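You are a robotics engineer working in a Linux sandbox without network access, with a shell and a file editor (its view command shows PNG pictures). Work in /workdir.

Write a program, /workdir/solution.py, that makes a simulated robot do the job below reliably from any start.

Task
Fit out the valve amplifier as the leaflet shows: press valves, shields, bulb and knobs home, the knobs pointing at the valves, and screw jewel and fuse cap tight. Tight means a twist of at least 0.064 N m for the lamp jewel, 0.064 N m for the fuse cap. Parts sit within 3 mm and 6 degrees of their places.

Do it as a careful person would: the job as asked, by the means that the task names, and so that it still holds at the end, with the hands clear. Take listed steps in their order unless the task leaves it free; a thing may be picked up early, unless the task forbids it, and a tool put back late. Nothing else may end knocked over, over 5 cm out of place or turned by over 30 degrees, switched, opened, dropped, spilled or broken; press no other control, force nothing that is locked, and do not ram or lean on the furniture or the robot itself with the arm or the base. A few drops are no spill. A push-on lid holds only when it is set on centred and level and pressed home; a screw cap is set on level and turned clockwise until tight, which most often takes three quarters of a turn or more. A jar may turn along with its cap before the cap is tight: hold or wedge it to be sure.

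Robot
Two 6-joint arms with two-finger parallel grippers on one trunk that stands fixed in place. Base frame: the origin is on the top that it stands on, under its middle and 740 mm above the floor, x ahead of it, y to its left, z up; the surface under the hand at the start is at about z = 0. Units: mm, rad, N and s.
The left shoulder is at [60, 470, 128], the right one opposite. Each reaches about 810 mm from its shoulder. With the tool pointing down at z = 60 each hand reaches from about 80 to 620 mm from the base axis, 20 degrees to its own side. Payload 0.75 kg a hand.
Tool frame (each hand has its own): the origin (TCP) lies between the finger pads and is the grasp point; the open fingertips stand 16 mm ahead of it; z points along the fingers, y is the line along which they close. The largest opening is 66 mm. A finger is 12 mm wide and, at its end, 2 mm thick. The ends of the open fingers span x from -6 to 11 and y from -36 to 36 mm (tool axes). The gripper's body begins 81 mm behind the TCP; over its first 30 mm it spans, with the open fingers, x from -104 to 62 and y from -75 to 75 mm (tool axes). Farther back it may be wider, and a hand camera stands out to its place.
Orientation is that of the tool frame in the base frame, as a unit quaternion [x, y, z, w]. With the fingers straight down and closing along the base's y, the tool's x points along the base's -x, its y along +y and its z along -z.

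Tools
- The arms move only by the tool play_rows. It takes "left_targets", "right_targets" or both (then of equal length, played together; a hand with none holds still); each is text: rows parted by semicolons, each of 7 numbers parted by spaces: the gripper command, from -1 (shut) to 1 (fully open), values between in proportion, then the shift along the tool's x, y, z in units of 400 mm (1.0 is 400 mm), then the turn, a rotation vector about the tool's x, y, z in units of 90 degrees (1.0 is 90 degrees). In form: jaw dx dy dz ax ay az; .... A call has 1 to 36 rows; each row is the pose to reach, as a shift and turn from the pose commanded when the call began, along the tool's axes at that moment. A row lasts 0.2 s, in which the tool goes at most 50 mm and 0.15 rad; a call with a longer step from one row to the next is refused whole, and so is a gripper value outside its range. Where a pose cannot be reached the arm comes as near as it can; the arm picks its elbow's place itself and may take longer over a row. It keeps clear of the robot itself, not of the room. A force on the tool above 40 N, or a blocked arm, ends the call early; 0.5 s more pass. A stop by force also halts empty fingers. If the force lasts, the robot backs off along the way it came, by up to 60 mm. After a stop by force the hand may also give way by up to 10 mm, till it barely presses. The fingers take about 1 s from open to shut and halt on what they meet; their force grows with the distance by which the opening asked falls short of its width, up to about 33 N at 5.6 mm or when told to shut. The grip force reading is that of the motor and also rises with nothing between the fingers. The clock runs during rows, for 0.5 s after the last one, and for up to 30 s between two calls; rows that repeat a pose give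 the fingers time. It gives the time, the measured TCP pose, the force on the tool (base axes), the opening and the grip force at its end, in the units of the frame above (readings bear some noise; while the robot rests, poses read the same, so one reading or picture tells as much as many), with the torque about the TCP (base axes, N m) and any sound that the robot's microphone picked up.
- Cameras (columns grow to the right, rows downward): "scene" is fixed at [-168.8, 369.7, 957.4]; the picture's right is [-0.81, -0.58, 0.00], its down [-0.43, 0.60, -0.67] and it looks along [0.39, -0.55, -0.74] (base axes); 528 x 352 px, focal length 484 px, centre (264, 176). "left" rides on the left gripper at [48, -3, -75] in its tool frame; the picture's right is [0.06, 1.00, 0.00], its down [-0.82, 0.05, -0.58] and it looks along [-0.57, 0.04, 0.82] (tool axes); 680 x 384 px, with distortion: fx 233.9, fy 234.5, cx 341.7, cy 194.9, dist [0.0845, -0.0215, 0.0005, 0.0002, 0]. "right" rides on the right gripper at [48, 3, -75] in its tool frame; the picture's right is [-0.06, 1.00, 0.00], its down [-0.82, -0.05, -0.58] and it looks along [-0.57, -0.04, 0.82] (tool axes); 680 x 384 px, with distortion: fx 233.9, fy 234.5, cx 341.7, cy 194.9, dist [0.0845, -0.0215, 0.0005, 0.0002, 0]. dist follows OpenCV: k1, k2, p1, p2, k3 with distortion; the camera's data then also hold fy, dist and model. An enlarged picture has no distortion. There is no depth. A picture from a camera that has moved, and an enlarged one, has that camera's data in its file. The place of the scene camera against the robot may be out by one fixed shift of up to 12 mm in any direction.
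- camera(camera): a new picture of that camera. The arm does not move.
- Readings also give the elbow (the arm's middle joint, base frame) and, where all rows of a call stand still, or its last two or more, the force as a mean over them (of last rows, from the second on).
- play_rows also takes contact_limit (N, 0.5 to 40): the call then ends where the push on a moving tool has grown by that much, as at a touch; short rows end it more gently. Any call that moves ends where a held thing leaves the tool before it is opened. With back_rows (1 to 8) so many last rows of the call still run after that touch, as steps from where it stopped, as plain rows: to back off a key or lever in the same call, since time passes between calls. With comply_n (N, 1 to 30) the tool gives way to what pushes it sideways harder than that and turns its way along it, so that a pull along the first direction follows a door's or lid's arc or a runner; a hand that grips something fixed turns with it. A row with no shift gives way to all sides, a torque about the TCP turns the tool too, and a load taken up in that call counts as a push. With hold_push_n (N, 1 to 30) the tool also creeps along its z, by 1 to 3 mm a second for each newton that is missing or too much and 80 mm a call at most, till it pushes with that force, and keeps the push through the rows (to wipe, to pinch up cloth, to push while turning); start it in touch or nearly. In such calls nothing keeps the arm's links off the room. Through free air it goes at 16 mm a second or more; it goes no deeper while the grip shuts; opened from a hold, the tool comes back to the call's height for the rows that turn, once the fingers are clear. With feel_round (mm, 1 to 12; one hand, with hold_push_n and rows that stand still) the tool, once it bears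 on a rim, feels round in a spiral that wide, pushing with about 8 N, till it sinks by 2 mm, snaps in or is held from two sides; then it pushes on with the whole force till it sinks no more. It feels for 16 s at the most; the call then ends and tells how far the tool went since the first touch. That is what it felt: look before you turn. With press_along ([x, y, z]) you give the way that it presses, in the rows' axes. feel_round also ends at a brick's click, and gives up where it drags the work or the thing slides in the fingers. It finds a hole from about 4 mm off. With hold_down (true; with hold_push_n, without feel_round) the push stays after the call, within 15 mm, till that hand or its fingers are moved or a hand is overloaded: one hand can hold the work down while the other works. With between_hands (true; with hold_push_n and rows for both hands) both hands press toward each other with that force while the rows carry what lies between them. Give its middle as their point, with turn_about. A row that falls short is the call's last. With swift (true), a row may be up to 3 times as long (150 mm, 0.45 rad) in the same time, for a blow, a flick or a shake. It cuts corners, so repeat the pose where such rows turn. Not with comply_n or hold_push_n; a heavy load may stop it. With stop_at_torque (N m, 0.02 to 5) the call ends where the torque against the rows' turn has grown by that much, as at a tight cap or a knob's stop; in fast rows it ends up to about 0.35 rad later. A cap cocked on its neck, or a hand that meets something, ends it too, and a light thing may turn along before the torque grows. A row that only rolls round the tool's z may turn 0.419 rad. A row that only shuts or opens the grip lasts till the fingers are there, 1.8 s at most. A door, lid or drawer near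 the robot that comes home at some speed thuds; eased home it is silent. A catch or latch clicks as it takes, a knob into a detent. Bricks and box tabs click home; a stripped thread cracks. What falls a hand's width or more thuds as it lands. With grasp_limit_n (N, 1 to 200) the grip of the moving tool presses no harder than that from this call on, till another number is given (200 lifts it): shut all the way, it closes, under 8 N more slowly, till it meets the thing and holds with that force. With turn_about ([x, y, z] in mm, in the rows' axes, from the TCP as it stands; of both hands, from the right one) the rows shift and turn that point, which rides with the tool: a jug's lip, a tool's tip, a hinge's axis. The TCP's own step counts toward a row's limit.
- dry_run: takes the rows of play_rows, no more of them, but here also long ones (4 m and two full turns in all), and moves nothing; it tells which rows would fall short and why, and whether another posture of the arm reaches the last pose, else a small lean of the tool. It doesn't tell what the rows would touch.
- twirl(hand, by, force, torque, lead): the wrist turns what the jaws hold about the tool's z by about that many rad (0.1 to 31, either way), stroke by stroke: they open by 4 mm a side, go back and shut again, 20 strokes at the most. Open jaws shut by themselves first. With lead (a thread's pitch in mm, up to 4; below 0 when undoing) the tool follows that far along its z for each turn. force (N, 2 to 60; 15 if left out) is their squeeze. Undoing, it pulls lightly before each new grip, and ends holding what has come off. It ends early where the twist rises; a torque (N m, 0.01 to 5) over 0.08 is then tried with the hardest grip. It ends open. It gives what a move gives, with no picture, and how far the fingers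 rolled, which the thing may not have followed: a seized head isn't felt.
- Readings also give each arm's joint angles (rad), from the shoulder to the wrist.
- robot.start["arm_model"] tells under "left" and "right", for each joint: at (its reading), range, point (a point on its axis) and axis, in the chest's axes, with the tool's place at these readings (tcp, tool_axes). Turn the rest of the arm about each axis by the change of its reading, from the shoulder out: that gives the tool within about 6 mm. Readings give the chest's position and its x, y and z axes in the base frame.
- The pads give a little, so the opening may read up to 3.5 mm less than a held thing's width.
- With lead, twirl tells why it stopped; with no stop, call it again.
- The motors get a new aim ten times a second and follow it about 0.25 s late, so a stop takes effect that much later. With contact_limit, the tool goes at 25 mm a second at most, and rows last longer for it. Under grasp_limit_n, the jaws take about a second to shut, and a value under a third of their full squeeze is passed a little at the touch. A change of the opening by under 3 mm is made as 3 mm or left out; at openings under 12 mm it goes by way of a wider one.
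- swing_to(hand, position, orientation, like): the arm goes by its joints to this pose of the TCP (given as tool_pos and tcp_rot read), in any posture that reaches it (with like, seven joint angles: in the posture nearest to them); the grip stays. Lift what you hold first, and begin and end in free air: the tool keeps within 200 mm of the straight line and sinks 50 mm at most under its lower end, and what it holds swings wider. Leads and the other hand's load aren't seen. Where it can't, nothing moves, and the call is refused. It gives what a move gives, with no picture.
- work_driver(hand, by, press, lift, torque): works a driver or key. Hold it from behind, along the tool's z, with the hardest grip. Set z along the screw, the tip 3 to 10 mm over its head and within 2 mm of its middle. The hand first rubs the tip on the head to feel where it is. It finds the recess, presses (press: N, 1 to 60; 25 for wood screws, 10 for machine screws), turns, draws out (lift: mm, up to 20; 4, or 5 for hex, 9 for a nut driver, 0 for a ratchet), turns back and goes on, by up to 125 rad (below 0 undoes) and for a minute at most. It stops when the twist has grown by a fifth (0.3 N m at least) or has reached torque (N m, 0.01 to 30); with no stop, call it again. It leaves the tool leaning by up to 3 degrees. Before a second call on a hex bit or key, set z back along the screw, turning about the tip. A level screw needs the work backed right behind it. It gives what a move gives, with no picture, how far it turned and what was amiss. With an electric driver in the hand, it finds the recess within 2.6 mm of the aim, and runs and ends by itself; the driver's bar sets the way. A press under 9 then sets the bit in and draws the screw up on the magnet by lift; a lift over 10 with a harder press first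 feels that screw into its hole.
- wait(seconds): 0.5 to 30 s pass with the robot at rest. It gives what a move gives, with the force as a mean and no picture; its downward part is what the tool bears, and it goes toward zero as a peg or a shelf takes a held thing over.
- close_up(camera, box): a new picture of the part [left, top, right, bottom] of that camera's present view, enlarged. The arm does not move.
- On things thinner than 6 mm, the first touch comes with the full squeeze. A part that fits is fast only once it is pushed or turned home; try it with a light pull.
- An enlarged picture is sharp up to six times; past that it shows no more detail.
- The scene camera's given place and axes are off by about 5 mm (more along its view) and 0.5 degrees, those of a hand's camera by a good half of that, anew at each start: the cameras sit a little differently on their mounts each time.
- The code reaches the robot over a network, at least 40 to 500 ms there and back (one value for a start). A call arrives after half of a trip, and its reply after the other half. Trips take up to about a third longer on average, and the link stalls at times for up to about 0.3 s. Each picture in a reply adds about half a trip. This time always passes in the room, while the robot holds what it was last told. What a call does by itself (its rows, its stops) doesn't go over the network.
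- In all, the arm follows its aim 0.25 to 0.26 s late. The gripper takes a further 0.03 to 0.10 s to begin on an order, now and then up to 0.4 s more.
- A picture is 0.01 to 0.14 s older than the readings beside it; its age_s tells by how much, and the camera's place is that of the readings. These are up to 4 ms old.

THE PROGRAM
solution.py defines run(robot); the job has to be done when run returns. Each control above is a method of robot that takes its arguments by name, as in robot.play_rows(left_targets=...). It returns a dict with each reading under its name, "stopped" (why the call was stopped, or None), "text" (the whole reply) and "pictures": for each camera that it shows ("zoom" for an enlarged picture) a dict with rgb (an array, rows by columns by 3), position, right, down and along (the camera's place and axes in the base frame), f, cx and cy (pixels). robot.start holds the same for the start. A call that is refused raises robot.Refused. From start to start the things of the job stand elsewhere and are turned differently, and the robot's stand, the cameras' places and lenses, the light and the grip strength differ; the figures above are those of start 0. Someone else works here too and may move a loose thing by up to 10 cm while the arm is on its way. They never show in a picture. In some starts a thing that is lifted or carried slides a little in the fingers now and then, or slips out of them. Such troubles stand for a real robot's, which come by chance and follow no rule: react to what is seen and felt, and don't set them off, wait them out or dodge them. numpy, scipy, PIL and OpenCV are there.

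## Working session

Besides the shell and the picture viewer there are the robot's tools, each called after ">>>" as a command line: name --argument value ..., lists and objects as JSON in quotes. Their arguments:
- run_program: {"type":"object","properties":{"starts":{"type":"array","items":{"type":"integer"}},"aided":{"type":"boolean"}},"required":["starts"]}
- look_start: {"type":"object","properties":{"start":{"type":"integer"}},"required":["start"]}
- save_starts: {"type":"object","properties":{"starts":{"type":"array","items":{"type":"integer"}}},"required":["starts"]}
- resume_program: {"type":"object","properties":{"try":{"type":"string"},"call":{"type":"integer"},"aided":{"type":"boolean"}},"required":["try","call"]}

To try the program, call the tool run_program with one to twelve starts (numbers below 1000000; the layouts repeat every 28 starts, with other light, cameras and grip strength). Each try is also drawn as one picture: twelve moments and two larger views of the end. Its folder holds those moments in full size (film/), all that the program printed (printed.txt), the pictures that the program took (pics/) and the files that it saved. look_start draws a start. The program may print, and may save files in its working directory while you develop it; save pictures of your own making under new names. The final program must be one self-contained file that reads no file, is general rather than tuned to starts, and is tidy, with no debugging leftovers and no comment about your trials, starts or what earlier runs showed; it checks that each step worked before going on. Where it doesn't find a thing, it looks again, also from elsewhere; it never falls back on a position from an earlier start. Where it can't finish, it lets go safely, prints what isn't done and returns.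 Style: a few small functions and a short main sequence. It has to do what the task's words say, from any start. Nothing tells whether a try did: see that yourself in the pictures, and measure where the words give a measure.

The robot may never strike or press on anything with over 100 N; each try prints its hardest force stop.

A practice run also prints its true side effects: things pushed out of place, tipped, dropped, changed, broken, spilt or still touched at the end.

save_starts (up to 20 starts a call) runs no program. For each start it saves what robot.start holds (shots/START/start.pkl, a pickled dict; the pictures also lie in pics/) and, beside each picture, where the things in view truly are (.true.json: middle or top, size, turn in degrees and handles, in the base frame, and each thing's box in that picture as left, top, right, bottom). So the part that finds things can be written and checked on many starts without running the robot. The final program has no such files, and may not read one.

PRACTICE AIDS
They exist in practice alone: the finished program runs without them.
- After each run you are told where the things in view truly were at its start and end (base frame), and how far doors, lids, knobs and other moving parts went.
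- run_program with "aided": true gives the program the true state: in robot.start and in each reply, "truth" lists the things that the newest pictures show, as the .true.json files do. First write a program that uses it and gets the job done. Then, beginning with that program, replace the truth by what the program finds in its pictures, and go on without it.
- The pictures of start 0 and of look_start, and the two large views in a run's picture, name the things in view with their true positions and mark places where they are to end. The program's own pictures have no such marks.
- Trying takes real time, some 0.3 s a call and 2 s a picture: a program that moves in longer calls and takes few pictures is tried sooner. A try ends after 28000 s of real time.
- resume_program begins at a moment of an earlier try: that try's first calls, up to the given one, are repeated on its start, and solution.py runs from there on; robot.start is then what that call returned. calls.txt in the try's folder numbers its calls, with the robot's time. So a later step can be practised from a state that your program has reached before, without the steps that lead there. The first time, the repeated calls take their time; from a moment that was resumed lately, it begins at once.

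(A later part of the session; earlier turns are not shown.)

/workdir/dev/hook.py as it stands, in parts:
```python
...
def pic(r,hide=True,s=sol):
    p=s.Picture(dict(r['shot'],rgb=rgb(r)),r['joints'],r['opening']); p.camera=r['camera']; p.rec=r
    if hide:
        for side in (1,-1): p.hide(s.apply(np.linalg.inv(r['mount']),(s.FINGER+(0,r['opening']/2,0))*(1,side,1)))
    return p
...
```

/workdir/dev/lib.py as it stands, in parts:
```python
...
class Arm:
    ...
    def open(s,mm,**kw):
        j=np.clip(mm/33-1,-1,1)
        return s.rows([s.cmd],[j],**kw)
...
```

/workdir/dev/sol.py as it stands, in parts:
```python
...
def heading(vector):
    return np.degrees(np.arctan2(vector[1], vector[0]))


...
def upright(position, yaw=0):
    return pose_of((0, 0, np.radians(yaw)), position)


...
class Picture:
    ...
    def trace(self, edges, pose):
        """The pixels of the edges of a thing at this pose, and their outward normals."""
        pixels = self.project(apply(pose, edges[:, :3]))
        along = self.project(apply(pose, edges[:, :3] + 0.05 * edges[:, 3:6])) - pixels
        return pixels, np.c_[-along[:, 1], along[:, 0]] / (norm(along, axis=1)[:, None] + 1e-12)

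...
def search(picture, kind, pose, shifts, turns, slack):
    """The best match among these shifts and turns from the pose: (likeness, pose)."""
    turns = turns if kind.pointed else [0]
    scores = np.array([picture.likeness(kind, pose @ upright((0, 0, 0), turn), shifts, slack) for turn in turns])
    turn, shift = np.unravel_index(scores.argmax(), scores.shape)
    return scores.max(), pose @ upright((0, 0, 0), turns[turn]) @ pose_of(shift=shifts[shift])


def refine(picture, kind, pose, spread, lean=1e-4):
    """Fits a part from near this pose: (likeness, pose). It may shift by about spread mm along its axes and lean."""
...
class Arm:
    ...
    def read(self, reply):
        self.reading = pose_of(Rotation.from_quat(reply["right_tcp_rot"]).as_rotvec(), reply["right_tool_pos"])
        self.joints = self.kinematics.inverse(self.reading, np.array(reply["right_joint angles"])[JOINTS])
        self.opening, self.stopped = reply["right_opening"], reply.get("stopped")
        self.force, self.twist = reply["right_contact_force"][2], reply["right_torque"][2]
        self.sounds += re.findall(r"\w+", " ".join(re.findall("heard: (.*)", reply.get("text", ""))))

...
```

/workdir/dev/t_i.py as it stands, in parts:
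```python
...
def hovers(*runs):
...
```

```bash
cd /workdir && head -60 runs/028_start36/calls.txt | tail -25 | cut -c1-200; cat > dev/t_snap.py <<'EOF'
import sys,re,glob,collections,numpy as np
R=collections.defaultdict(list)
for d in sorted(sum([glob.glob('/workdir/runs/'+a+'*') for a in sys.argv[1:]],[])):
    T=open(d+'/trace.txt').read()
    for blk in re.split(r'^== ',T,flags=re.M)[1:]:
        i=int(blk.split()[0]); name=blk.split('\n')[1].split(' (')[0]
        if 'heard: snap' not in blk: continue
        a,b=blk.split('heard: snap',1)
        a=a[a.rfind('  seat'):]; tr=re.search(r'TRUE (\S+),(\S+),(\S+)/',a); dz=float(tr[3]) if tr else 0
        a=a[a.rfind('MISS') if 'MISS' in a else 0:]
        P=re.findall(r'(lead|press) z (\S+) yaw \S+ err (\S+) (\S+) .*push (\d+) F \[\s*\S+\s+\S+\s+(\S+)\]',a+b[:150])
        P=[(float(p[1])+dz,float(p[2]),float(p[3]),int(p[4]),int(p[5])) for p in P]
        free=P[2][4]
        R[name].append(d[-2:].strip('t')+f':{i} dz{dz:.0f} '+' '.join(f'{z:.1f}/{f-free}' for z,x,y,p,f in P[3:] if f-free>2)+f'  push {P[-1][3]} drift {np.hypot(P[-1][1]-P[2][1],P[-1][2]-P[2][2]):.1f}')
import os
for k,v in R.items():
    if k in os.environ.get('K',k): print(k); print('\n'.join(v))
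EOF
K="small valve" python dev/t_snap.py 027 028
```

```text
36 89.9 s close_up
37 90.9 s play_rows
38 91.9 s play_rows
39 93.0 s play_rows
40 94.0 s play_rows
41 95.2 s play_rows
42 96.5 s play_rows
43 98.2 s play_rows
44 100.3 s play_rows
45 102.2 s play_rows
46 103.2 s play_rows
47 103.4 s close_up
48 104.3 s play_rows
49 105.1 s play_rows
50 106.0 s play_rows
51 106.8 s play_rows
52 107.7 s play_rows
53 108.5 s play_rows
54 109.4 s play_rows
55 110.2 s play_rows
56 111.2 s play_rows
57 112.3 s play_rows
58 113.4 s play_rows
59 115.0 s play_rows
60 117.2 s play_rows
small valve
1:0 dz0 7.0/5 3.9/12 0.0/19  push 16 drift 2.1
1:1 dz0 6.5/5 4.1/11 0.4/13  push 15 drift 1.0
1:2 dz0 4.8/11 0.0/15 -3.2/23  push 18 drift 0.8
12:0 dz0 6.4/5 4.8/12 0.6/15  push 15 drift 1.5
12:1 dz0 6.8/4 4.9/10 3.2/17 0.2/25  push 21 drift 1.4
12:2 dz0 5.8/7 3.0/15 -0.5/25  push 19 drift 1.7
14:0 dz0 5.7/4 3.7/9 2.5/14 -0.7/19  push 19 drift 0.3
14:1 dz0 6.4/3 5.0/4 3.0/8 2.0/12 -1.8/16  push 16 drift 1.4
14:2 dz0 6.6/3 5.3/11 -0.1/15  push 14 drift 1.6
17:0 dz0 7.8/4 4.9/9 2.6/15 -0.7/22  push 19 drift 1.3
17:1 dz0 7.2/4 4.4/8 2.4/15 -1.0/23  push 19 drift 0.4
17:2 dz0 7.1/8 1.2/13  push 12 drift 1.1
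3:1 dz0 5.8/4 4.0/9 2.7/14 -0.3/19  push 18 drift 0.9
3:2 dz0 8.5/3 7.4/7 3.9/13 0.5/15  push 17 drift 0.4
7:0 dz0 6.2/7 0.4/10  push 12 drift 0.8
7:1 dz0 7.0/11 -0.2/10  push 14 drift 0.4
7:2 dz0 6.4/4 3.7/12 -0.1/16  push 15 drift 0.7
28:0 dz2 7.1/3 6.8/8 0.6/14  push 11 drift 0.5
28:1 dz2 9.0/8 7.1/4 5.2/10 0.9/14  push 14 drift 2.1
28:2 dz2 8.2/3 7.3/5 5.1/12 0.9/20  push 16 drift 0.9
30:0 dz1 7.9/4 7.5/4 7.1/7 5.2/7 1.1/15  push 11 drift 0.9
30:1 dz1 9.3/4 9.1/6 7.2/7 6.7/10 1.2/14  push 14 drift 0.4
30:2 dz1 7.7/4 6.8/5 4.8/10 1.1/14  push 14 drift 0.1
31:0 dz2 9.5/5 8.1/3 7.4/10 1.5/15  push 14 drift 0.4
31:1 dz3 9.2/8 8.4/3 6.3/8 4.1/13 0.9/18  push 17 drift 1.3
31:2 dz2 9.6/7 9.6/8 8.9/8 8.8/10 7.9/12 7.7/12 7.6/12 7.0/13 1.2/22  push 16 drift 0.5
33:0 dz1 6.7/4 6.5/5 4.2/11 0.3/17  push 15 drift 0.5
33:1 dz1 8.1/3 7.2/4 6.8/8 4.2/16 1.1/20  push 20 drift 1.4
33:2 dz0 7.5/3 7.0/5 6.7/10 6.3/12 0.7/19  push 15 drift 0.6
34:0 dz1 8.2/3 7.5/5 7.0/8 1.5/13  push 12 drift 0.9
34:1 dz3 7.3/3 5.4/8 0.7/13  push 12 drift 0.6
34:2 dz1 7.0/3 6.4/7 3.9/13 0.9/14  push 16 drift 0.4
36:0 dz2 8.0/3 7.6/4 5.9/9 4.4/16 1.4/21  push 20 drift 0.4
37:0 dz-0 9.1/3 8.1/4 7.5/6 7.1/8 6.6/10 5.6/9 5.3/10 1.1/22  push 15 drift 0.7
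37:1 dz0 9.4/10 9.3/8 8.2/6 7.5/7 7.1/11 6.5/12 5.2/14 1.0/24  push 19 drift 0.7
37:2 dz1 7.4/4 6.7/7 6.2/9 0.8/15  push 13 drift 0.6
38:0 dz1 7.5/3 6.8/7 3.9/13 1.0/21  push 17 drift 0.4
38:1 dz1 7.6/4 7.0/6 6.8/8 1.0/13  push 11 drift 0.9
38:2 dz2 8.4/3 7.8/5 6.7/8 1.4/11  push 12 drift 0.8
39:0 dz4 8.2/4 5.0/11 1.0/16  push 16 drift 0.3
39:1 dz2 7.0/7 4.2/15 1.0/21  push 19 drift 0.5
39:2 dz4 8.0/3 6.9/10 1.2/18  push 14 drift 1.1
40:0 dz0 9.2/4 8.7/6 7.9/7 5.9/8 1.4/14  push 12 drift 0.4
40:1 dz1 7.7/5 7.7/4 7.6/7 6.8/9 6.7/10 5.0/12 1.5/21  push 16 drift 1.4
40:2 dz2 8.4/3 8.3/4 8.0/8 7.6/12 1.9/19  push 16 drift 0.1
41:0 dz-1 7.5/4 7.2/4 5.6/10 5.3/11 4.3/11 0.3/18  push 14 drift 0.8
41:1 dz1 7.5/4 7.1/5 6.5/9 0.8/17  push 13 drift 0.7
41:2 dz0 8.6/8 8.1/7 7.2/7 6.9/9 5.7/11 0.2/18  push 15 drift 1.1
```

```bash
cd /workdir && cat dev/t_i.py; cat dev/t_k.py; K="shield power valve rectifier bulb knob" python dev/t_snap.py 028 | awk '{print}' | cut -c1-150 | awk 'NF<3{print;next}{printf "%s:%s/%s ", $1,$(NF-2),$NF} END{print ""}'
```

```text
from hook import *
from sol import *
import glob
W=upright((378,-210,51.5)); E=chassis_edges(); order=[(k,p) for k in KINDS for p in k.places]
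def hovers(*runs):
  for d in sorted(sum([glob.glob('/workdir/runs/'+a+'*') for a in runs],[])):
    run=os.path.basename(d); L=load(run); seen=set()
    for i,r in enumerate(L):
        if r['tag']!='hover' or 'expected' not in r: continue
        n,P=r['expected']; k=KIND[n]; tool=r['camera']@inv(r['mount']); c=apply(P,(0,0,k.height/2))
        j=min(range(18),key=lambda j:norm(P[:2,3]-order[j][1])+100*(order[j][0] is not k))
        if j in seen: continue
        seen.add(j)
        t=min([t for t in r['truth'] if TRUE.get(t['name'])==n],key=lambda t:norm(apply(inv(W),t['centre'])-c),default=None)
        if t is None: continue
        yield run,i,j,r,k,P,tool,c,apply(inv(W),t['centre']),t
if __name__=='__main__':
  last=None
  for run,i,j,r,k,P,tool,c,tc,t in hovers('027'):
    if k.pointed: continue
    R=upright((0,0,0),heading(tool[:3,1])-90); e=R[:3,:3].T@(tc-c)
    p=pic(r); P2=upright(P[:3,3],heading(tool[:3,1])-90)
    l,Q=refine(p,k,P2,(1.5,1.5,0.3)); d=R[:3,:3].T@(Q[:3,3]-P[:3,3])
    q=pic(r,hide=False); M=inv(r['mount'])
    v,cov,ag=fit([(q,lambda _:finger_edges(r['opening']))],lambda v:M@pose_of(shift=v),(1,1,.1),(10,6,4,2))
    if run!=last: print(run); last=run
    print('  %2d %-11s truth %5.1f %5.1f %5.1f | fit %5.1f %5.1f %5.1f like %.2f | fingers %5.1f %5.1f (%d)'%(j,k.name,*e,*d,l,v[0],v[1],ag))
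from hook import *
from sol import *
import glob
W=upright((378,-210,51.5))
def takes(*runs):
  for d in sorted(sum([glob.glob('/workdir/runs/'+a+'*') for a in runs],[])):
    run=os.path.basename(d); L=load(run)
    for i,r in enumerate(L):
        if r['tag']!='take' or 'expected' not in r or not r['truth']: continue
        n,P=r['expected']; k=KIND[n]; tool=r['camera']@inv(r['mount']); c=apply(P,(0,0,k.height/2))
        t=min([t for t in r['truth'] if TRUE.get(t['name'])==n],key=lambda t:norm(apply(inv(W),t['centre'])-c),default=None)
        if t is None: continue
        tc=apply(inv(W),t['centre'])
        if norm(tc-c)>15: continue
        yield run,i,r,k,P,tool,tc,t,r['goal'][2]<110
if __name__=='__main__':
  D={}
  for run,i,r,k,P,tool,tc,t,near in takes('027','026'):
    if k.pointed: continue
    R=upright((0,0,0),heading(tool[:3,1])-90)[:3,:3].T; p=pic(r)
    P0=upright(np.r_[tc[:2],TABLE+k.foot]); l,Q=refine(p,k,P0,(2,2,.1)); l2,Q2=refine(p,k,P0,(2,2,3))
    D.setdefault((k.name,near),[]).append(np.r_[R@(tc-apply(Q,(0,0,k.height/2))),l,Q2[2,3]-P0[2,3],t['tilt'],stance_of(tool,PADS)[4]])
  for key in sorted(D): v=np.array(D[key]); print(key,len(v),'mean',v.mean(0),'sd',v.std(0))
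  for n in('bulb','rectifier'): print(np.array(D[n,True]))
shield
28:3:12/3.1 28:4:13/1.3 28:5:21/1.6 30:3:20/2.1 30:4:20/1.8 30:5:16/1.3 31:3:19/0.9 31:4:12/1.6 31:5:20/0.4 33:3:14/1.6 33:4:14/1.4 33:5:19/0.6 34:3:17/1.3 34:4:11/1.8 34:5:20/2.2 37:3:16/1.3 37:4:18/0.5 37:5:18/1.4 38:3:13/2.2 38:4:23/0.2 38:5:20/1.8 39:3:18/2.0 39:4:21/0.6 39:5:12/0.1 40:3:19/2.1 40:4:20/1.3 40:5:14/1.9 41:3:19/1.8 41:4:19/1.9 41:5:19/1.7 power valve
28:6:22/0.5 28:7:20/1.4 30:6:21/1.0 30:7:18/0.8 31:6:16/0.4 31:7:21/0.4 33:6:22/0.1 33:7:21/0.0 34:6:22/0.7 34:7:24/0.6 37:6:22/0.8 37:7:23/1.3 38:6:24/0.4 38:7:17/1.4 39:6:20/0.6 39:7:20/1.2 40:6:22/0.8 40:7:17/0.3 41:6:23/1.0 41:7:18/0.6 rectifier
28:8:24/2.2 30:8:23/1.6 31:8:22/2.6 33:8:25/0.6 34:8:24/2.1 37:8:25/3.5 38:8:23/0.6 39:8:18/1.5 40:8:21/1.2 41:8:24/1.2 bulb
28:9:12/1.2 30:9:11/0.5 31:9:12/0.9 33:9:14/0.8 34:9:14/0.8 37:9:8/2.6 38:9:13/1.5 39:9:10/0.7 40:9:10/1.7 knob
28:13:11/0.6 28:14:13/0.4 28:15:14/1.0 28:16:18/1.0 28:17:11/0.6 30:13:13/1.9 30:14:7/2.1 30:15:19/1.2 30:16:14/1.2 30:17:13/0.5 31:13:13/0.7 31:14:12/1.2 31:15:13/1.6 31:16:9/1.9 31:17:16/0.5 33:13:9/1.2 33:14:9/1.1 33:15:13/1.7 33:16:13/1.1 33:17:12/1.6 34:13:10/1.7 34:14:8/1.4 34:15:17/2.0 34:16:12/0.2 34:17:14/4.0 37:13:13/2.5 37:14:15/0.8 37:15:8/0.9 37:16:16/0.6 37:17:17/1.5 38:13:11/0.7 38:14:15/1.7 38:15:8/1.1 38:16:12/0.3 38:17:13/0.4 39:13:15/0.6 39:14:8/1.5 39:15:10/0.4 39:16:14/0.6 40:13:13/1.7 40:14:14/0.8 40:15:13/2.1 40:16:11/2.8 40:17:12/1.5 41:13:13/0.9 41:14:18/1.8 41:15:10/2.7 41:16:10/1.3 41:17:10/1.2 
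```

```bash
cd /workdir && cat > dev/t_i2.py <<'EOF'
from t_i import *
D={}
for run,i,j,r,k,P,tool,c,tc,t in hovers('028'):
    if k.pointed or 'start32' in run: continue
    R=upright((0,0,0),heading(tool[:3,1])-90); e=R[:3,:3].T@(tc-c)
    if norm(e)>10: continue
    p=pic(r); P2=upright(P[:3,3],heading(tool[:3,1])-90); row=[e]
    for sp in ((1.5,1.5,.3),(1,1,2),(.3,1,2)):
        l,Q=refine(p,k,P2,sp); row.append(R[:3,:3].T@(Q[:3,3]-P[:3,3]))
    D.setdefault(k.name,[]).append(np.array(row))
pickle.dump(D,open('/tmp/ih.pkl','wb'))
for n,v in D.items():
    v=np.array(v); print(n,len(v),'raw',v[:,0].mean(0),v[:,0].std(0))
    for m in (1,2,3): d=v[:,0]-v[:,m]; print('      fit',m,d.mean(0),d.std(0))
print(np.array(D['small valve'])[:,[0,2]].reshape(-1,6))
EOF
cd dev && python t_i2.py
```

```text
small valve 32 raw [ 0.22 -0.02  1.01] [0.7  0.43 1.02]
      fit 1 [0.05 0.15 0.99] [0.7  0.44 1.  ]
      fit 2 [0.13 0.16 0.87] [0.75 0.39 1.11]
      fit 3 [0.19 0.13 0.8 ] [0.69 0.39 1.01]
shield 30 raw [ 0.4  -0.01 -0.32] [0.73 0.6  1.08]
      fit 1 [ 0.6   0.13 -0.44] [0.71 0.68 0.98]
      fit 2 [ 1.23  0.07 -1.31] [0.6  0.71 0.4 ]
      fit 3 [ 0.61  0.14 -0.46] [0.72 0.71 0.96]
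power valve 20 raw [0.3  0.05 0.27] [0.78 0.42 1.33]
      fit 1 [0.21 0.25 0.29] [0.67 0.33 1.31]
      fit 2 [0.3  0.19 0.26] [0.56 0.32 1.14]
      fit 3 [0.33 0.22 0.29] [0.63 0.33 1.29]
rectifier 10 raw [0.08 0.1  1.11] [0.91 0.38 1.4 ]
      fit 1 [-0.2   0.29  1.01] [0.69 0.49 1.4 ]
      fit 2 [0.41 0.17 0.25] [0.65 0.46 1.56]
      fit 3 [0.18 0.2  0.49] [0.78 0.45 1.57]
bulb 9 raw [ 0.16 -0.11  0.17] [0.44 0.48 0.81]
      fit 1 [-0.23  0.21  0.13] [0.72 0.36 0.78]
      fit 2 [ 0.12  0.17 -0.39] [0.29 0.37 0.36]
      fit 3 [ 0.12  0.15 -0.38] [0.4  0.38 0.41]
jewel 10 raw [ 0.13 -0.02  0.04] [0.71 0.36 0.62]
      fit 1 [ 0.02 -0.09  0.03] [0.94 0.55 0.65]
      fit 2 [0.14 0.06 0.07] [0.73 0.46 0.86]
      fit 3 [0.13 0.11 0.1 ] [0.71 0.42 0.88]
fuse 10 raw [-0.03 -0.11  0.21] [0.45 0.3  0.62]
      fit 1 [-0.56 -0.07  0.19] [0.49 0.36 0.63]
      fit 2 [-0.27  0.04 -0.45] [0.36 0.27 0.53]
      fit 3 [-0.07  0.04 -0.83] [0.43 0.28 0.44]
fuse cap 10 raw [ 0.3  -0.08 -0.24] [1.09 0.44 0.82]
      fit 1 [ 0.13  0.13 -0.19] [0.73 0.32 0.81]
      fit 2 [-0.07  0.16  0.02] [0.88 0.38 0.86]
      fit 3 [ 0.29  0.15 -0.25] [1.08 0.37 0.93]
[[ 0.99  0.07  1.1   1.18 -0.61  0.31]
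 [ 1.35 -0.98  1.09 -0.   -0.89  1.76]
 [ 0.38 -0.76  1.59  0.19 -0.99  0.24]
 [ 0.52  0.15  0.48 -0.68  0.06  0.76]
 [ 1.25  0.19  0.51  0.09  0.22  0.8 ]
 [ 0.72 -0.04  0.73  0.52 -0.03 -1.52]
 [-0.09  0.07  1.98 -0.61 -0.75  1.41]
 [ 1.41 -0.65  2.02  0.12 -0.47  1.7 ]
 [ 0.73 -0.12  0.99 -0.5  -0.67  0.89]
 [-0.39  0.43  0.91  0.25  0.05 -0.47]
 [-0.2   0.36  1.2   0.47  0.39 -1.49]
 [ 0.15  0.66  0.4   0.46  0.5  -0.76]
 [-0.53  0.44  0.29 -0.47  0.52 -1.55]
 [-0.39  0.04  2.05  0.18  0.51  0.47]
 [-0.8   0.72  0.72  0.19  0.61 -0.01]
 [-0.92  0.31  1.72 -0.19  0.31  0.09]
 [ 1.08  0.45  3.47  0.19  0.08  0.17]
 [ 1.15  0.23 -0.58  0.37  0.46 -0.28]
 [ 0.75  0.06  0.12  0.61  0.55  0.55]
 [-0.06 -0.52  0.42  0.23  0.09  0.34]
 [-1.   -0.14  1.01 -0.56  0.24  1.04]
 [-0.3   0.54  0.35 -0.02  0.22 -0.57]
 [-0.1   0.13  1.61  0.51 -0.51  0.24]
 [-0.35 -0.59  3.16  0.04 -1.31  0.92]
 [-0.39 -0.14  1.72  0.02 -0.7   1.24]
 [-0.97 -0.09  2.91  0.13 -1.08  0.17]
 [ 0.83 -0.15 -0.26 -0.76 -0.71  0.17]
 [ 0.39 -0.41  0.01 -0.44 -0.63  0.23]
 [-0.1  -0.73  0.96  0.31 -0.76 -0.81]
 [ 0.59  0.31 -0.75 -0.15 -0.05  0.35]
 [ 0.79 -0.41  1.01  0.86 -0.32 -1.06]
 [ 0.57  0.06 -0.71  0.51 -0.09 -1.04]]
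```

```bash
cd /workdir && for s in 28 30 31 33 38 39 40 41; do echo "--- $s"; awk '/^== 13 /,0' runs/028_start$s/trace.txt | grep -E "^==|took|TROUBLE|seat" | cut -c1-150 | sed 's/  */ /g' | awk '{printf "%s\n",$0}' | grep -B1 -A0 -E "TROUBLE" | grep took; done; echo; grep -h "took" runs/028_start*/trace.txt | awk '$3+0>9.5 && $3+0<12' | sed 's/\[/ /g;s/\]/ /g' | awk '{printf "%s g%s p%s h%s | ", $3,$12,$13,$NF}'
```

```text
--- 28
 took, opening 18.3 held [ 8.4 0. 20.3] grasp [-100. 31. -41. -24. 30.] yaw 0 head -64
--- 30
--- 31
 took, opening 18.0 held [ 2.9 0. 21.8] grasp [-166. 53. -41. -13. 0.] yaw 0 head -13
 took, opening 18.0 held [ 2.7 0. 23.5] grasp [-200. 30. -41. -13. 0.] yaw 0 head -12
 took, opening 18.0 held [ 3.5 0. 22.2] grasp [-173. -48. -41. -39. 0.] yaw 0 head -39
 took, opening 17.8 held [ 8. 0. 21.5] grasp [-98. 27. -41. 23. 30.] yaw 0 head 34
 took, opening 18.0 held [ 2.8 0. 22.8] grasp [-196. -60. -41. 23. 0.] yaw 0 head 21
 took, opening 18.2 held [ 8. 0. 21.9] grasp [-94. -26. -41. 16. 30.] yaw 0 head 56
 took, opening 18.0 held [ 3.3 0. 22.6] grasp [-199. -59. -41. 49. 0.] yaw 0 head 49
--- 33
 took, opening 18.1 held [ 3.5 0. 21.8] grasp [-144. 119. -41. 30. 0.] yaw 0 head 30
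--- 38
 took, opening 18.2 held [ 5. 0. 21.9] grasp [-121. 9. -41. 23. 10.] yaw 0 head 23
 took, opening 18.2 held [ 3. 0. 21.5] grasp [-199. -59. -41. 23. 0.] yaw 0 head 22
 took, opening 18.2 held [ 3.5 0. 22.1] grasp [-137. 63. -41. -64. 0.] yaw 0 head -64
--- 39
 took, opening 18.2 held [ 2.7 0. 22.3] grasp [-234. -9. -41. -1. 0.] yaw 0 head 0
 took, opening 18.2 held [ 2.8 0. 22.3] grasp [-187. 102. -41. -63. 0.] yaw 0 head -63
--- 40
 took, opening 18.1 held [ 7.3 0. 20.6] grasp [-111. -41. -41. 49. 30.] yaw 0 head 89
 took, opening 18.1 held [ 8.3 0. 21.3] grasp [-92. 46. -41. -11. 30.] yaw 0 head -51
--- 41
 took, opening 18.0 held [ 8. 0. 20.8] grasp [-99. 2. -41. 17. 30.] yaw 0 head 57

10.5 g37. p0. h38 | 10.8 g35. p0. h35 | 10.5 g-6. p0. h-6 | 10.5 g-25. p0. h-25 | 10.5 g-57. p0. h-57 | 10.6 g26. p0. h26 | 10.6 g-1. p0. h-1 | 10.6 g-63. p0. h-63 | 10.6 g11. p20. h10 | 10.6 g-7. p20. h-8 | 10.4 g3. p0. h3 | 10.4 g-13. p0. h-13 | 10.4 g-39. p0. h-39 | 10.4 g23. p0. h23 | 10.4 g49. p0. h48 | 10.4 g58. p0. h58 | 10.4 g58. p0. h58 | 10.4 g30. p0. h30 | 10.4 g-33. p0. h-33 | 10.4 g-65. p0. h-65 | 10.4 g22. p20. h23 | 10.4 g69. p0. h69 | 10.4 g31. p0. h31 | 10.4 g-22. p0. h-22 | 10.4 g-54. p0. h-54 | 10.4 g-0. p20. h-10 | 10.4 g48. p0. h47 | 10.4 g91. p0. h91 | 10.4 g8. p0. h8 | 10.4 g-46. p0. h-46 | 10.4 g-48. p10. h-48 | 10.4 g77. p0. h76 | 10.4 g13. p0. h12 | 10.4 g38. p0. h38 | 10.4 g23. p0. h23 | 10.4 g-65. p0. h-65 | 10.5 g93. p0. h93 | 10.5 g9. p0. h10 | 10.5 g-1. p0. h-1 | 10.5 g3. p10. h3 | 10.5 g-64. p0. h-63 | 10.4 g-11. p0. h-11 | 10.4 g-6. p0. h-6 | 10.4 g-19. p0. h-19 | 10.4 g83. p0. h82 | 10.4 g-45. p0. h-45 | 10.4 g38. p0. h37 | 10.4 g90. p0. h89 | 10.4 g-41. p0. h-41 | 10.4 g-53. p0. h-53 | 10.4 g50. p0. h49 | 
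```

```bash
cd /workdir && awk '/^== 17 /,0' runs/028_start39/trace.txt | cut -c1-130 | grep -v "lookout" | head -130
```

```text
== 17 call 794 t 1248
knob (-56.1, -48)
    795 take z 124.4 yaw 2 err 0.6 0.1 0.4 0.2 0.2 push 0 F [ 0  0 -3] T 0.02 o 19.2
    796 take z 122.9 yaw 69 err 0.3 -0.8 -1.1 -0.2 0.0 push 0 F [-2 -5 -2] T 0.00 o 19.2
  pic74 take like 0.91 crisp 0.90 at [-186.6  102.8  -51.5] head -63 tilt 0.0
  pic74 take like 0.91 crisp 0.90 at [-186.6  102.8  -51.5] head -63 tilt 0.0
    799 take z 123.6 yaw -63 err 0.1 -0.4 -0.4 -0.0 -0.0 push 0 F [2 4 1] T 0.00 o 27.3
    800 take z -14.1 yaw -64 err -1.3 0.0 -0.6 -0.1 -0.1 push 0 F [1 1 2] T -0.01 o 27.3
    801 take z -25.8 yaw -63 err -1.5 0.1 -0.3 0.2 -0.1 push 0 F [0 1 1] T 0.01 o 27.3
  pic75 take like 0.68 crisp 0.96 at [-186.9  102.4  -51.5] head -63 tilt 0.0
  pic75 take like 0.68 crisp 0.96 at [-186.9  102.4  -51.5] head -63 tilt 0.0
    803 take z -30.3 yaw -63 err -1.2 0.1 0.2 0.4 -0.2 push 0 F [0 2 2] T 0.00 o 27.3
    804 take z -35.9 yaw -63 err 0.2 -0.4 -0.0 0.4 -0.2 push 0 F [0 1 3] T 0.04 o 27.3
    805 take z -41.2 yaw -63 err 0.5 0.4 -0.2 0.4 -0.2 push 0 F [0 2 3] T -0.01 o 27.3
    807 take z -30.7 yaw -63 err 1.3 0.4 0.3 0.2 0.1 push 0 F [-1  0 -4] T -0.04 o 18.2
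    808 take z -6.1 yaw -64 err 2.0 0.5 -0.2 -0.1 0.1 push 0 F [ 0 -1 -3] T -0.02 o 18.2
  took, opening 18.2 held [ 2.8  0.  22.3] grasp [-187.  102.  -41.  -63.    0.] yaw 0 head -63
TROUBLE knob: it is askew in the fingers
    809 down z 123.7 yaw -64 err 0.7 -1.2 -0.3 -0.3 0.1 push 0 F [ 0  0 -3] T -0.04 o 18.2
    810 down z 124.7 yaw -63 err -0.1 -0.4 0.7 -0.0 0.2 push 0 F [2 3 1] T -0.02 o 18.2
    811 down z -10.2 yaw -63 err -0.9 0.8 1.3 0.1 0.1 push 0 F [1 0 2] T 0.01 o 18.2
    812 down z -22.3 yaw -63 err 0.1 -0.2 1.2 0.2 -0.0 push 0 F [0 1 2] T 0.04 o 18.2
    813 down z -30.5 yaw -63 err 0.2 0.3 1.0 0.3 -0.1 push 0 F [0 1 3] T 0.02 o 18.2
    814 press z -32.1 yaw -63 err 0.0 -1.2 0.9 0.3 -0.1 push 0 F [0 0 2] T 0.02 o 18.2
    815 press z -34.6 yaw -63 err -0.0 -0.6 -0.1 0.3 -0.1 push 0 F [-1  1  2] T 0.03 o 18.2
    816 press z -36.3 yaw -63 err 0.2 -0.7 -0.3 0.3 -0.1 push 0 F [0 0 2] T 0.04 o 18.2
    817 press z -37.5 yaw -63 err 0.3 -0.4 0.0 0.3 -0.1 push 0 F [1 1 4] T 0.08 o 18.2
    818 press z -39.2 yaw -63 err 0.1 -0.7 -0.2 0.2 -0.1 push 0 F [0 0 2] T 0.03 o 18.2
    819 press z -40.5 yaw -63 err 0.2 -0.1 0.0 0.4 -0.1 push 0 F [0 0 2] T -0.01 o 18.2
    820 press z -41.5 yaw -64 err 0.8 0.3 0.5 -0.1 -0.2 push 0 F [0 1 2] T 0.02 o 18.2
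    821 press z -43.5 yaw -64 err 0.7 -0.1 -0.0 -0.1 -0.3 push 0 F [0 1 2] T -0.02 o 18.2
    822 press z -44.7 yaw -64 err 0.6 -0.2 0.3 -0.1 -0.1 push 0 F [0 0 2] T 0.00 o 18.2
    823 press z -47.1 yaw -64 err 0.3 -0.5 -0.6 -0.1 -0.2 push 0 F [0 0 2] T -0.04 o 18.2
    824 press z -48.9 yaw -64 err 0.1 -0.5 -0.9 -0.2 -0.2 push 0 F [1 2 3] T 0.03 o 18.2
    825 press z -50.0 yaw -64 err 0.2 -0.4 -0.5 -0.2 -0.2 push 0 F [0 2 2] T 0.00 o 18.2
    826 press z -52.1 yaw -64 err 0.1 -0.6 -1.1 -0.1 -0.3 push 0 F [0 0 3] T -0.01 o 18.2
    827 press z -52.6 yaw -63 err 0.1 -0.7 -0.1 -0.0 -0.2 push 0 F [ 0 -1  7] T 0.03 o 18.2
    828 press z -52.9 yaw -63 err -0.1 -0.6 1.1 -0.0 -0.3 push 0 F [-2 -2 16] T 0.06 o 18.2
    830 letgo z -21.5 yaw -64 err 0.7 -0.7 -3.3 -0.2 -0.1 push 0 F [ 0  0 -4] T -0.04 o 26.9
    831 letgo z 124.6 yaw -64 err -0.3 1.1 0.6 -0.2 0.0 push 0 F [ 0  0 -3] T 0.04 o 26.9
    832 letgo z 125.6 yaw -64 err -0.6 0.7 1.6 -0.2 0.0 push 0 F [ 0  1 -3] T -0.01 o 26.9
  survey [('kn', -200, -62)]
    835 take z 123.9 yaw 57 err -1.9 -0.4 -0.1 0.1 -0.1 push 0 F [1 4 2] T 0.03 o 26.9
  pic77 take like 0.91 crisp 0.87 at [-200.2  -60.5  -51.5] head -64 tilt 0.0
  pic77 take like 0.91 crisp 0.87 at [-200.2  -60.5  -51.5] head -64 tilt 0.0
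    838 take z 124.2 yaw -63 err -0.8 -1.7 0.2 0.3 0.1 push 0 F [2 2 0] T 0.01 o 26.9
    839 take z -11.8 yaw -63 err -1.0 0.3 1.7 0.5 -0.1 push 0 F [0 0 2] T 0.01 o 26.9
    840 take z -25.3 yaw -64 err -0.0 0.6 0.2 0.2 -0.0 push 0 F [1 0 2] T 0.04 o 26.9
  pic78 take like 0.85 crisp 0.93 at [-200.6  -60.6  -51.5] head -63 tilt 0.0
  pic78 take like 0.85 crisp 0.93 at [-200.6  -60.6  -51.5] head -63 tilt 0.0
    842 take z -29.6 yaw -64 err 0.3 0.7 0.9 0.2 -0.0 push 0 F [1 1 2] T 0.04 o 26.9
    843 take z -36.6 yaw -64 err 0.0 -0.4 -0.8 0.0 -0.2 push 0 F [1 1 1] T -0.01 o 26.9
    844 take z -40.8 yaw -64 err 0.4 -0.0 0.2 -0.0 -0.2 push 0 F [1 0 2] T 0.01 o 26.9
    846 take z -32.0 yaw -64 err 0.4 0.3 -1.0 -0.0 -0.2 push 0 F [ 0  0 -3] T -0.01 o 10.5
    847 take z -6.2 yaw -64 err 1.1 -0.0 -0.2 -0.1 -0.1 push 0 F [ 0 -1 -4] T -0.02 o 10.5
  took, opening 10.5 held [ 3.2  0.  22.7] grasp [-201.  -61.  -41.  -64.    0.] yaw 0 head -63
    848 hover z 122.7 yaw -64 err -0.5 -0.5 -1.3 -0.2 0.3 push 0 F [ 0  0 -4] T -0.01 o 10.5
    849 hover z 123.7 yaw 0 err -0.9 0.2 -0.3 0.2 0.1 push 0 F [-4 -2 -3] T -0.02 o 10.5
    850 hover z 48.9 yaw 0 err -0.1 -1.9 1.4 0.4 0.1 push 0 F [0 1 2] T 0.04 o 10.5
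    851 hover z 32.8 yaw 0 err 1.1 -0.8 0.3 0.3 -0.0 push 0 F [1 1 1] T 0.03 o 10.5
  pic79 hover like 0.15 crisp 0.36 at [-60.1 -44.7  31.1] head -27 tilt 0.4
  seat [ 0.   0.  -0.  27.2 -0.2] tip [ 8.1  4.1 23.8] opening 10.5 TRUE 2.2,-4.3,1.4/0
    853 lead z 26.1 yaw 27 err -0.3 2.2 0.6 -0.1 0.1 push 0 F [-4 -2  0] T 0.00 o 10.5
    854 lead z 21.1 yaw 28 err -1.6 0.2 0.6 0.4 -0.0 push 0 F [1 1 2] T 0.03 o 10.5
    855 lead z 15.8 yaw 27 err -0.2 0.1 0.3 0.2 -0.2 push 0 F [1 1 2] T 0.03 o 10.5
    856 lead z 13.9 yaw 27 err 0.2 0.3 -0.1 0.2 -0.2 push 0 F [1 2 3] T -0.02 o 10.5
    857 lead z 12.0 yaw 27 err 0.3 0.4 -0.5 0.2 -0.2 push 0 F [0 1 2] T 0.02 o 10.5
    858 lead z 11.6 yaw 27 err 0.3 0.7 0.6 0.1 -0.1 push 0 F [-1  0  4] T 0.02 o 10.1
    859 lead z 10.8 yaw 27 err -0.1 0.7 1.3 0.3 -0.0 push 0 F [ 0  1 11] T 0.05 o 10.1
    860 lead z 10.8 yaw 27 err -0.1 0.8 2.8 0.3 -0.0 push 0 F [-2 -2 13] T 0.03 o 10.5
  MISS
    861 lead z 31.4 yaw 27 err 1.2 0.9 -1.1 0.1 0.0 push 0 F [-1  0 -4] T -0.06 o 10.5
    862 lead z 24.9 yaw 27 err -1.0 -0.5 -0.6 0.3 0.1 push 0 F [0 1 2] T 0.01 o 10.5
    863 lead z 19.8 yaw 27 err 0.5 -0.3 -0.7 0.3 0.1 push 0 F [0 0 2] T 0.02 o 10.5
    864 lead z 15.7 yaw 27 err 0.2 0.4 0.2 0.3 0.1 push 0 F [0 2 3] T 0.04 o 10.1
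    865 lead z 14.4 yaw 28 err 0.3 0.9 0.4 0.5 0.3 push 0 F [0 2 4] T 0.07 o 10.1
    866 lead z 12.2 yaw 28 err -0.2 0.7 -0.3 0.6 0.2 push 0 F [0 1 3] T 0.01 o 10.1
    867 lead z 10.7 yaw 28 err -0.6 1.0 -0.3 0.4 0.1 push 0 F [-2  1  7] T -0.02 o 10.1
    868 lead z 10.7 yaw 28 err -0.6 1.0 1.2 0.4 0.1 push 0 F [-2  0 12] T 0.03 o 10.1
    869 lead z 10.6 yaw 28 err -0.4 1.0 2.6 0.4 0.2 push 0 F [-4 -1 15] T -0.01 o 10.5
  MISS
    870 lead z 32.3 yaw 28 err 1.1 0.3 -0.2 0.4 0.1 push 0 F [-1  0 -3] T 0.03 o 10.5
    871 lead z 26.5 yaw 27 err 1.6 0.3 1.0 -0.1 0.1 push 0 F [ 3  3 -1] T 0.01 o 10.5
    872 lead z 19.8 yaw 27 err 0.4 -0.5 -0.7 -0.0 0.1 push 0 F [1 0 2] T 0.02 o 10.5
    873 lead z 15.6 yaw 27 err -0.5 -0.9 0.1 -0.0 -0.2 push 0 F [0 0 1] T 0.03 o 10.5
    874 lead z 13.3 yaw 27 err -0.1 -0.5 -0.7 0.0 -0.3 push 0 F [0 1 2] T 0.05 o 10.5
    875 lead z 12.2 yaw 27 err 0.3 -0.0 -0.3 0.0 -0.2 push 0 F [-1  1  0] T 0.01 o 10.5
    876 lead z 11.2 yaw 27 err 0.4 -0.2 0.2 0.0 -0.2 push 0 F [0 0 2] T 0.04 o 10.5
    877 lead z 10.7 yaw 27 err 0.4 0.2 1.2 0.0 -0.2 push 0 F [ 0 -1 11] T 0.02 o 10.5
    878 lead z 10.7 yaw 27 err 0.4 0.1 2.7 0.0 0.1 push 0 F [-1 -1 15] T 0.03 o 10.5
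  MISS
    879 lead z 31.2 yaw 27 err 1.0 0.5 -1.3 -0.0 0.1 push 0 F [ 0  0 -3] T -0.02 o 10.5
    880 lead z 25.5 yaw 27 err 0.9 -0.5 -0.0 0.0 0.1 push 0 F [1 1 3] T 0.03 o 10.5
    881 lead z 20.7 yaw 27 err 0.1 0.8 0.2 0.1 -0.0 push 0 F [0 0 2] T 0.06 o 10.5
    882 lead z 16.1 yaw 27 err -0.8 0.3 0.6 0.1 -0.0 push 0 F [1 0 1] T 0.02 o 10.5
    883 lead z 12.7 yaw 27 err -0.4 0.6 -1.3 0.1 -0.0 push 0 F [0 0 2] T -0.01 o 10.5
    884 lead z 11.9 yaw 27 err -0.9 0.0 -0.6 0.1 -0.0 push 0 F [0 0 2] T 0.00 o 10.5
    885 lead z 10.7 yaw 27 err -0.8 0.1 -0.3 0.1 -0.0 push 0 F [1 1 7] T 0.00 o 10.5
    886 lead z 10.7 yaw 27 err -0.8 0.2 1.2 0.1 -0.0 push 0 F [-1 -1 12] T 0.01 o 10.5
  MISS
    887 lead z 30.9 yaw 27 err 0.3 0.9 -1.6 -0.0 -0.0 push 0 F [ 0  0 -4] T -0.04 o 10.5
    888 lead z 25.5 yaw 27 err -0.8 0.3 0.0 0.2 0.1 push 0 F [1 0 2] T 0.02 o 10.5
    889 lead z 20.2 yaw 27 err 0.6 0.1 -0.3 0.2 0.1 push 0 F [1 1 3] T 0.05 o 10.5
    890 lead z 14.9 yaw 27 err 0.6 -0.0 -0.6 0.2 0.1 push 0 F [0 0 3] T -0.03 o 10.1
    891 lead z 14.0 yaw 27 err 0.1 0.7 0.0 0.3 0.2 push 0 F [0 2 4] T 0.04 o 10.1
    892 lead z 13.0 yaw 28 err -0.2 0.4 0.5 0.4 0.2 push 0 F [1 3 3] T 0.04 o 10.1
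    893 lead z 11.0 yaw 28 err -0.7 0.7 0.0 0.5 0.2 push 0 F [-2  2  5] T 0.01 o 10.1
    894 lead z 10.7 yaw 28 err -0.8 0.7 1.2 0.5 0.1 push 0 F [-2  0 10] T 0.05 o 10.1
    895 lead z 10.7 yaw 28 err -0.8 0.7 2.7 0.5 0.2 push 0 F [-3  0 16] T 0.00 o 10.1
  MISS
    896 lead z 30.9 yaw 27 err 0.5 0.6 -1.6 0.2 0.2 push 0 F [-1 -1 -3] T -0.01 o 10.5
    897 lead z 25.4 yaw 27 err 0.4 -0.2 -0.1 0.3 -0.1 push 0 F [-3 -2  0] T 0.03 o 10.5
    898 lead z 20.1 yaw 27 err -0.2 -0.6 -0.4 0.3 0.0 push 0 F [ 0 -1  2] T 0.02 o 10.5
    899 lead z 15.2 yaw 28 err -0.3 0.1 -0.3 0.4 0.2 push 0 F [-1  1  4] T 0.03 o 10.1
    900 lead z 14.8 yaw 28 err -0.8 0.5 0.8 0.5 0.1 push 0 F [-1  1  4] T 0.03 o 10.1
    901 lead z 12.4 yaw 28 err -0.3 1.5 -0.1 0.5 0.2 push 0 F [0 1 3] T 0.04 o 10.1
    902 lead z 11.9 yaw 28 err -1.0 1.4 0.9 0.5 -0.1 push 0 F [-1  2  2] T 0.03 o 10.1
    903 lead z 10.8 yaw 28 err -0.8 1.7 1.3 0.5 -0.2 push 0 F [-1  1  9] T 0.07 o 10.1
    904 lead z 10.7 yaw 28 err -0.6 1.8 2.7 0.5 -0.0 push 0 F [-1  0 14] T 0.03 o 10.5
    905 lead z 10.5 yaw 28 err -0.4 2.0 4.0 0.5 0.1 push 0 F [-1  0 13] T 0.02 o 10.5
    906 lead z 9.7 yaw 28 err -0.1 2.3 4.7 0.5 0.2 push 0 F [-2 -2 15] T 0.03 o 10.5
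  MISS
    907 lead z 32.3 yaw 27 err -0.8 1.3 -0.2 -0.0 -0.3 push 0 F [ 0 -1 -4] T 0.00 o 10.5
    908 lead z 24.8 yaw 27 err 0.4 -0.4 -0.7 0.0 -0.1 push 0 F [5 3 1] T -0.01 o 10.5
    909 lead z 21.1 yaw 27 err 0.0 -0.0 0.6 0.1 0.0 push 0 F [0 0 2] T 0.04 o 10.5
    910 lead z 15.6 yaw 27 err -0.7 -0.4 0.1 0.1 0.0 push 0 F [1 1 2] T 0.01 o 10.5
    911 lead z 13.9 yaw 27 err -0.4 -0.6 -0.1 0.0 -0.1 push 0 F [0 1 2] T 0.01 o 10.5
    912 lead z 12.7 yaw 27 err -0.3 -0.3 0.2 0.1 0.0 push 0 F [0 0 3] T 0.02 o 10.5
    913 lead z 10.8 yaw 27 err -0.4 -0.1 -0.2 0.0 0.0 push 0 F [0 1 6] T 0.02 o 10.5
    914 lead z 10.7 yaw 27 err -0.4 0.0 1.2 0.0 0.0 push 0 F [-1 -1 11] T 0.04 o 10.5
```

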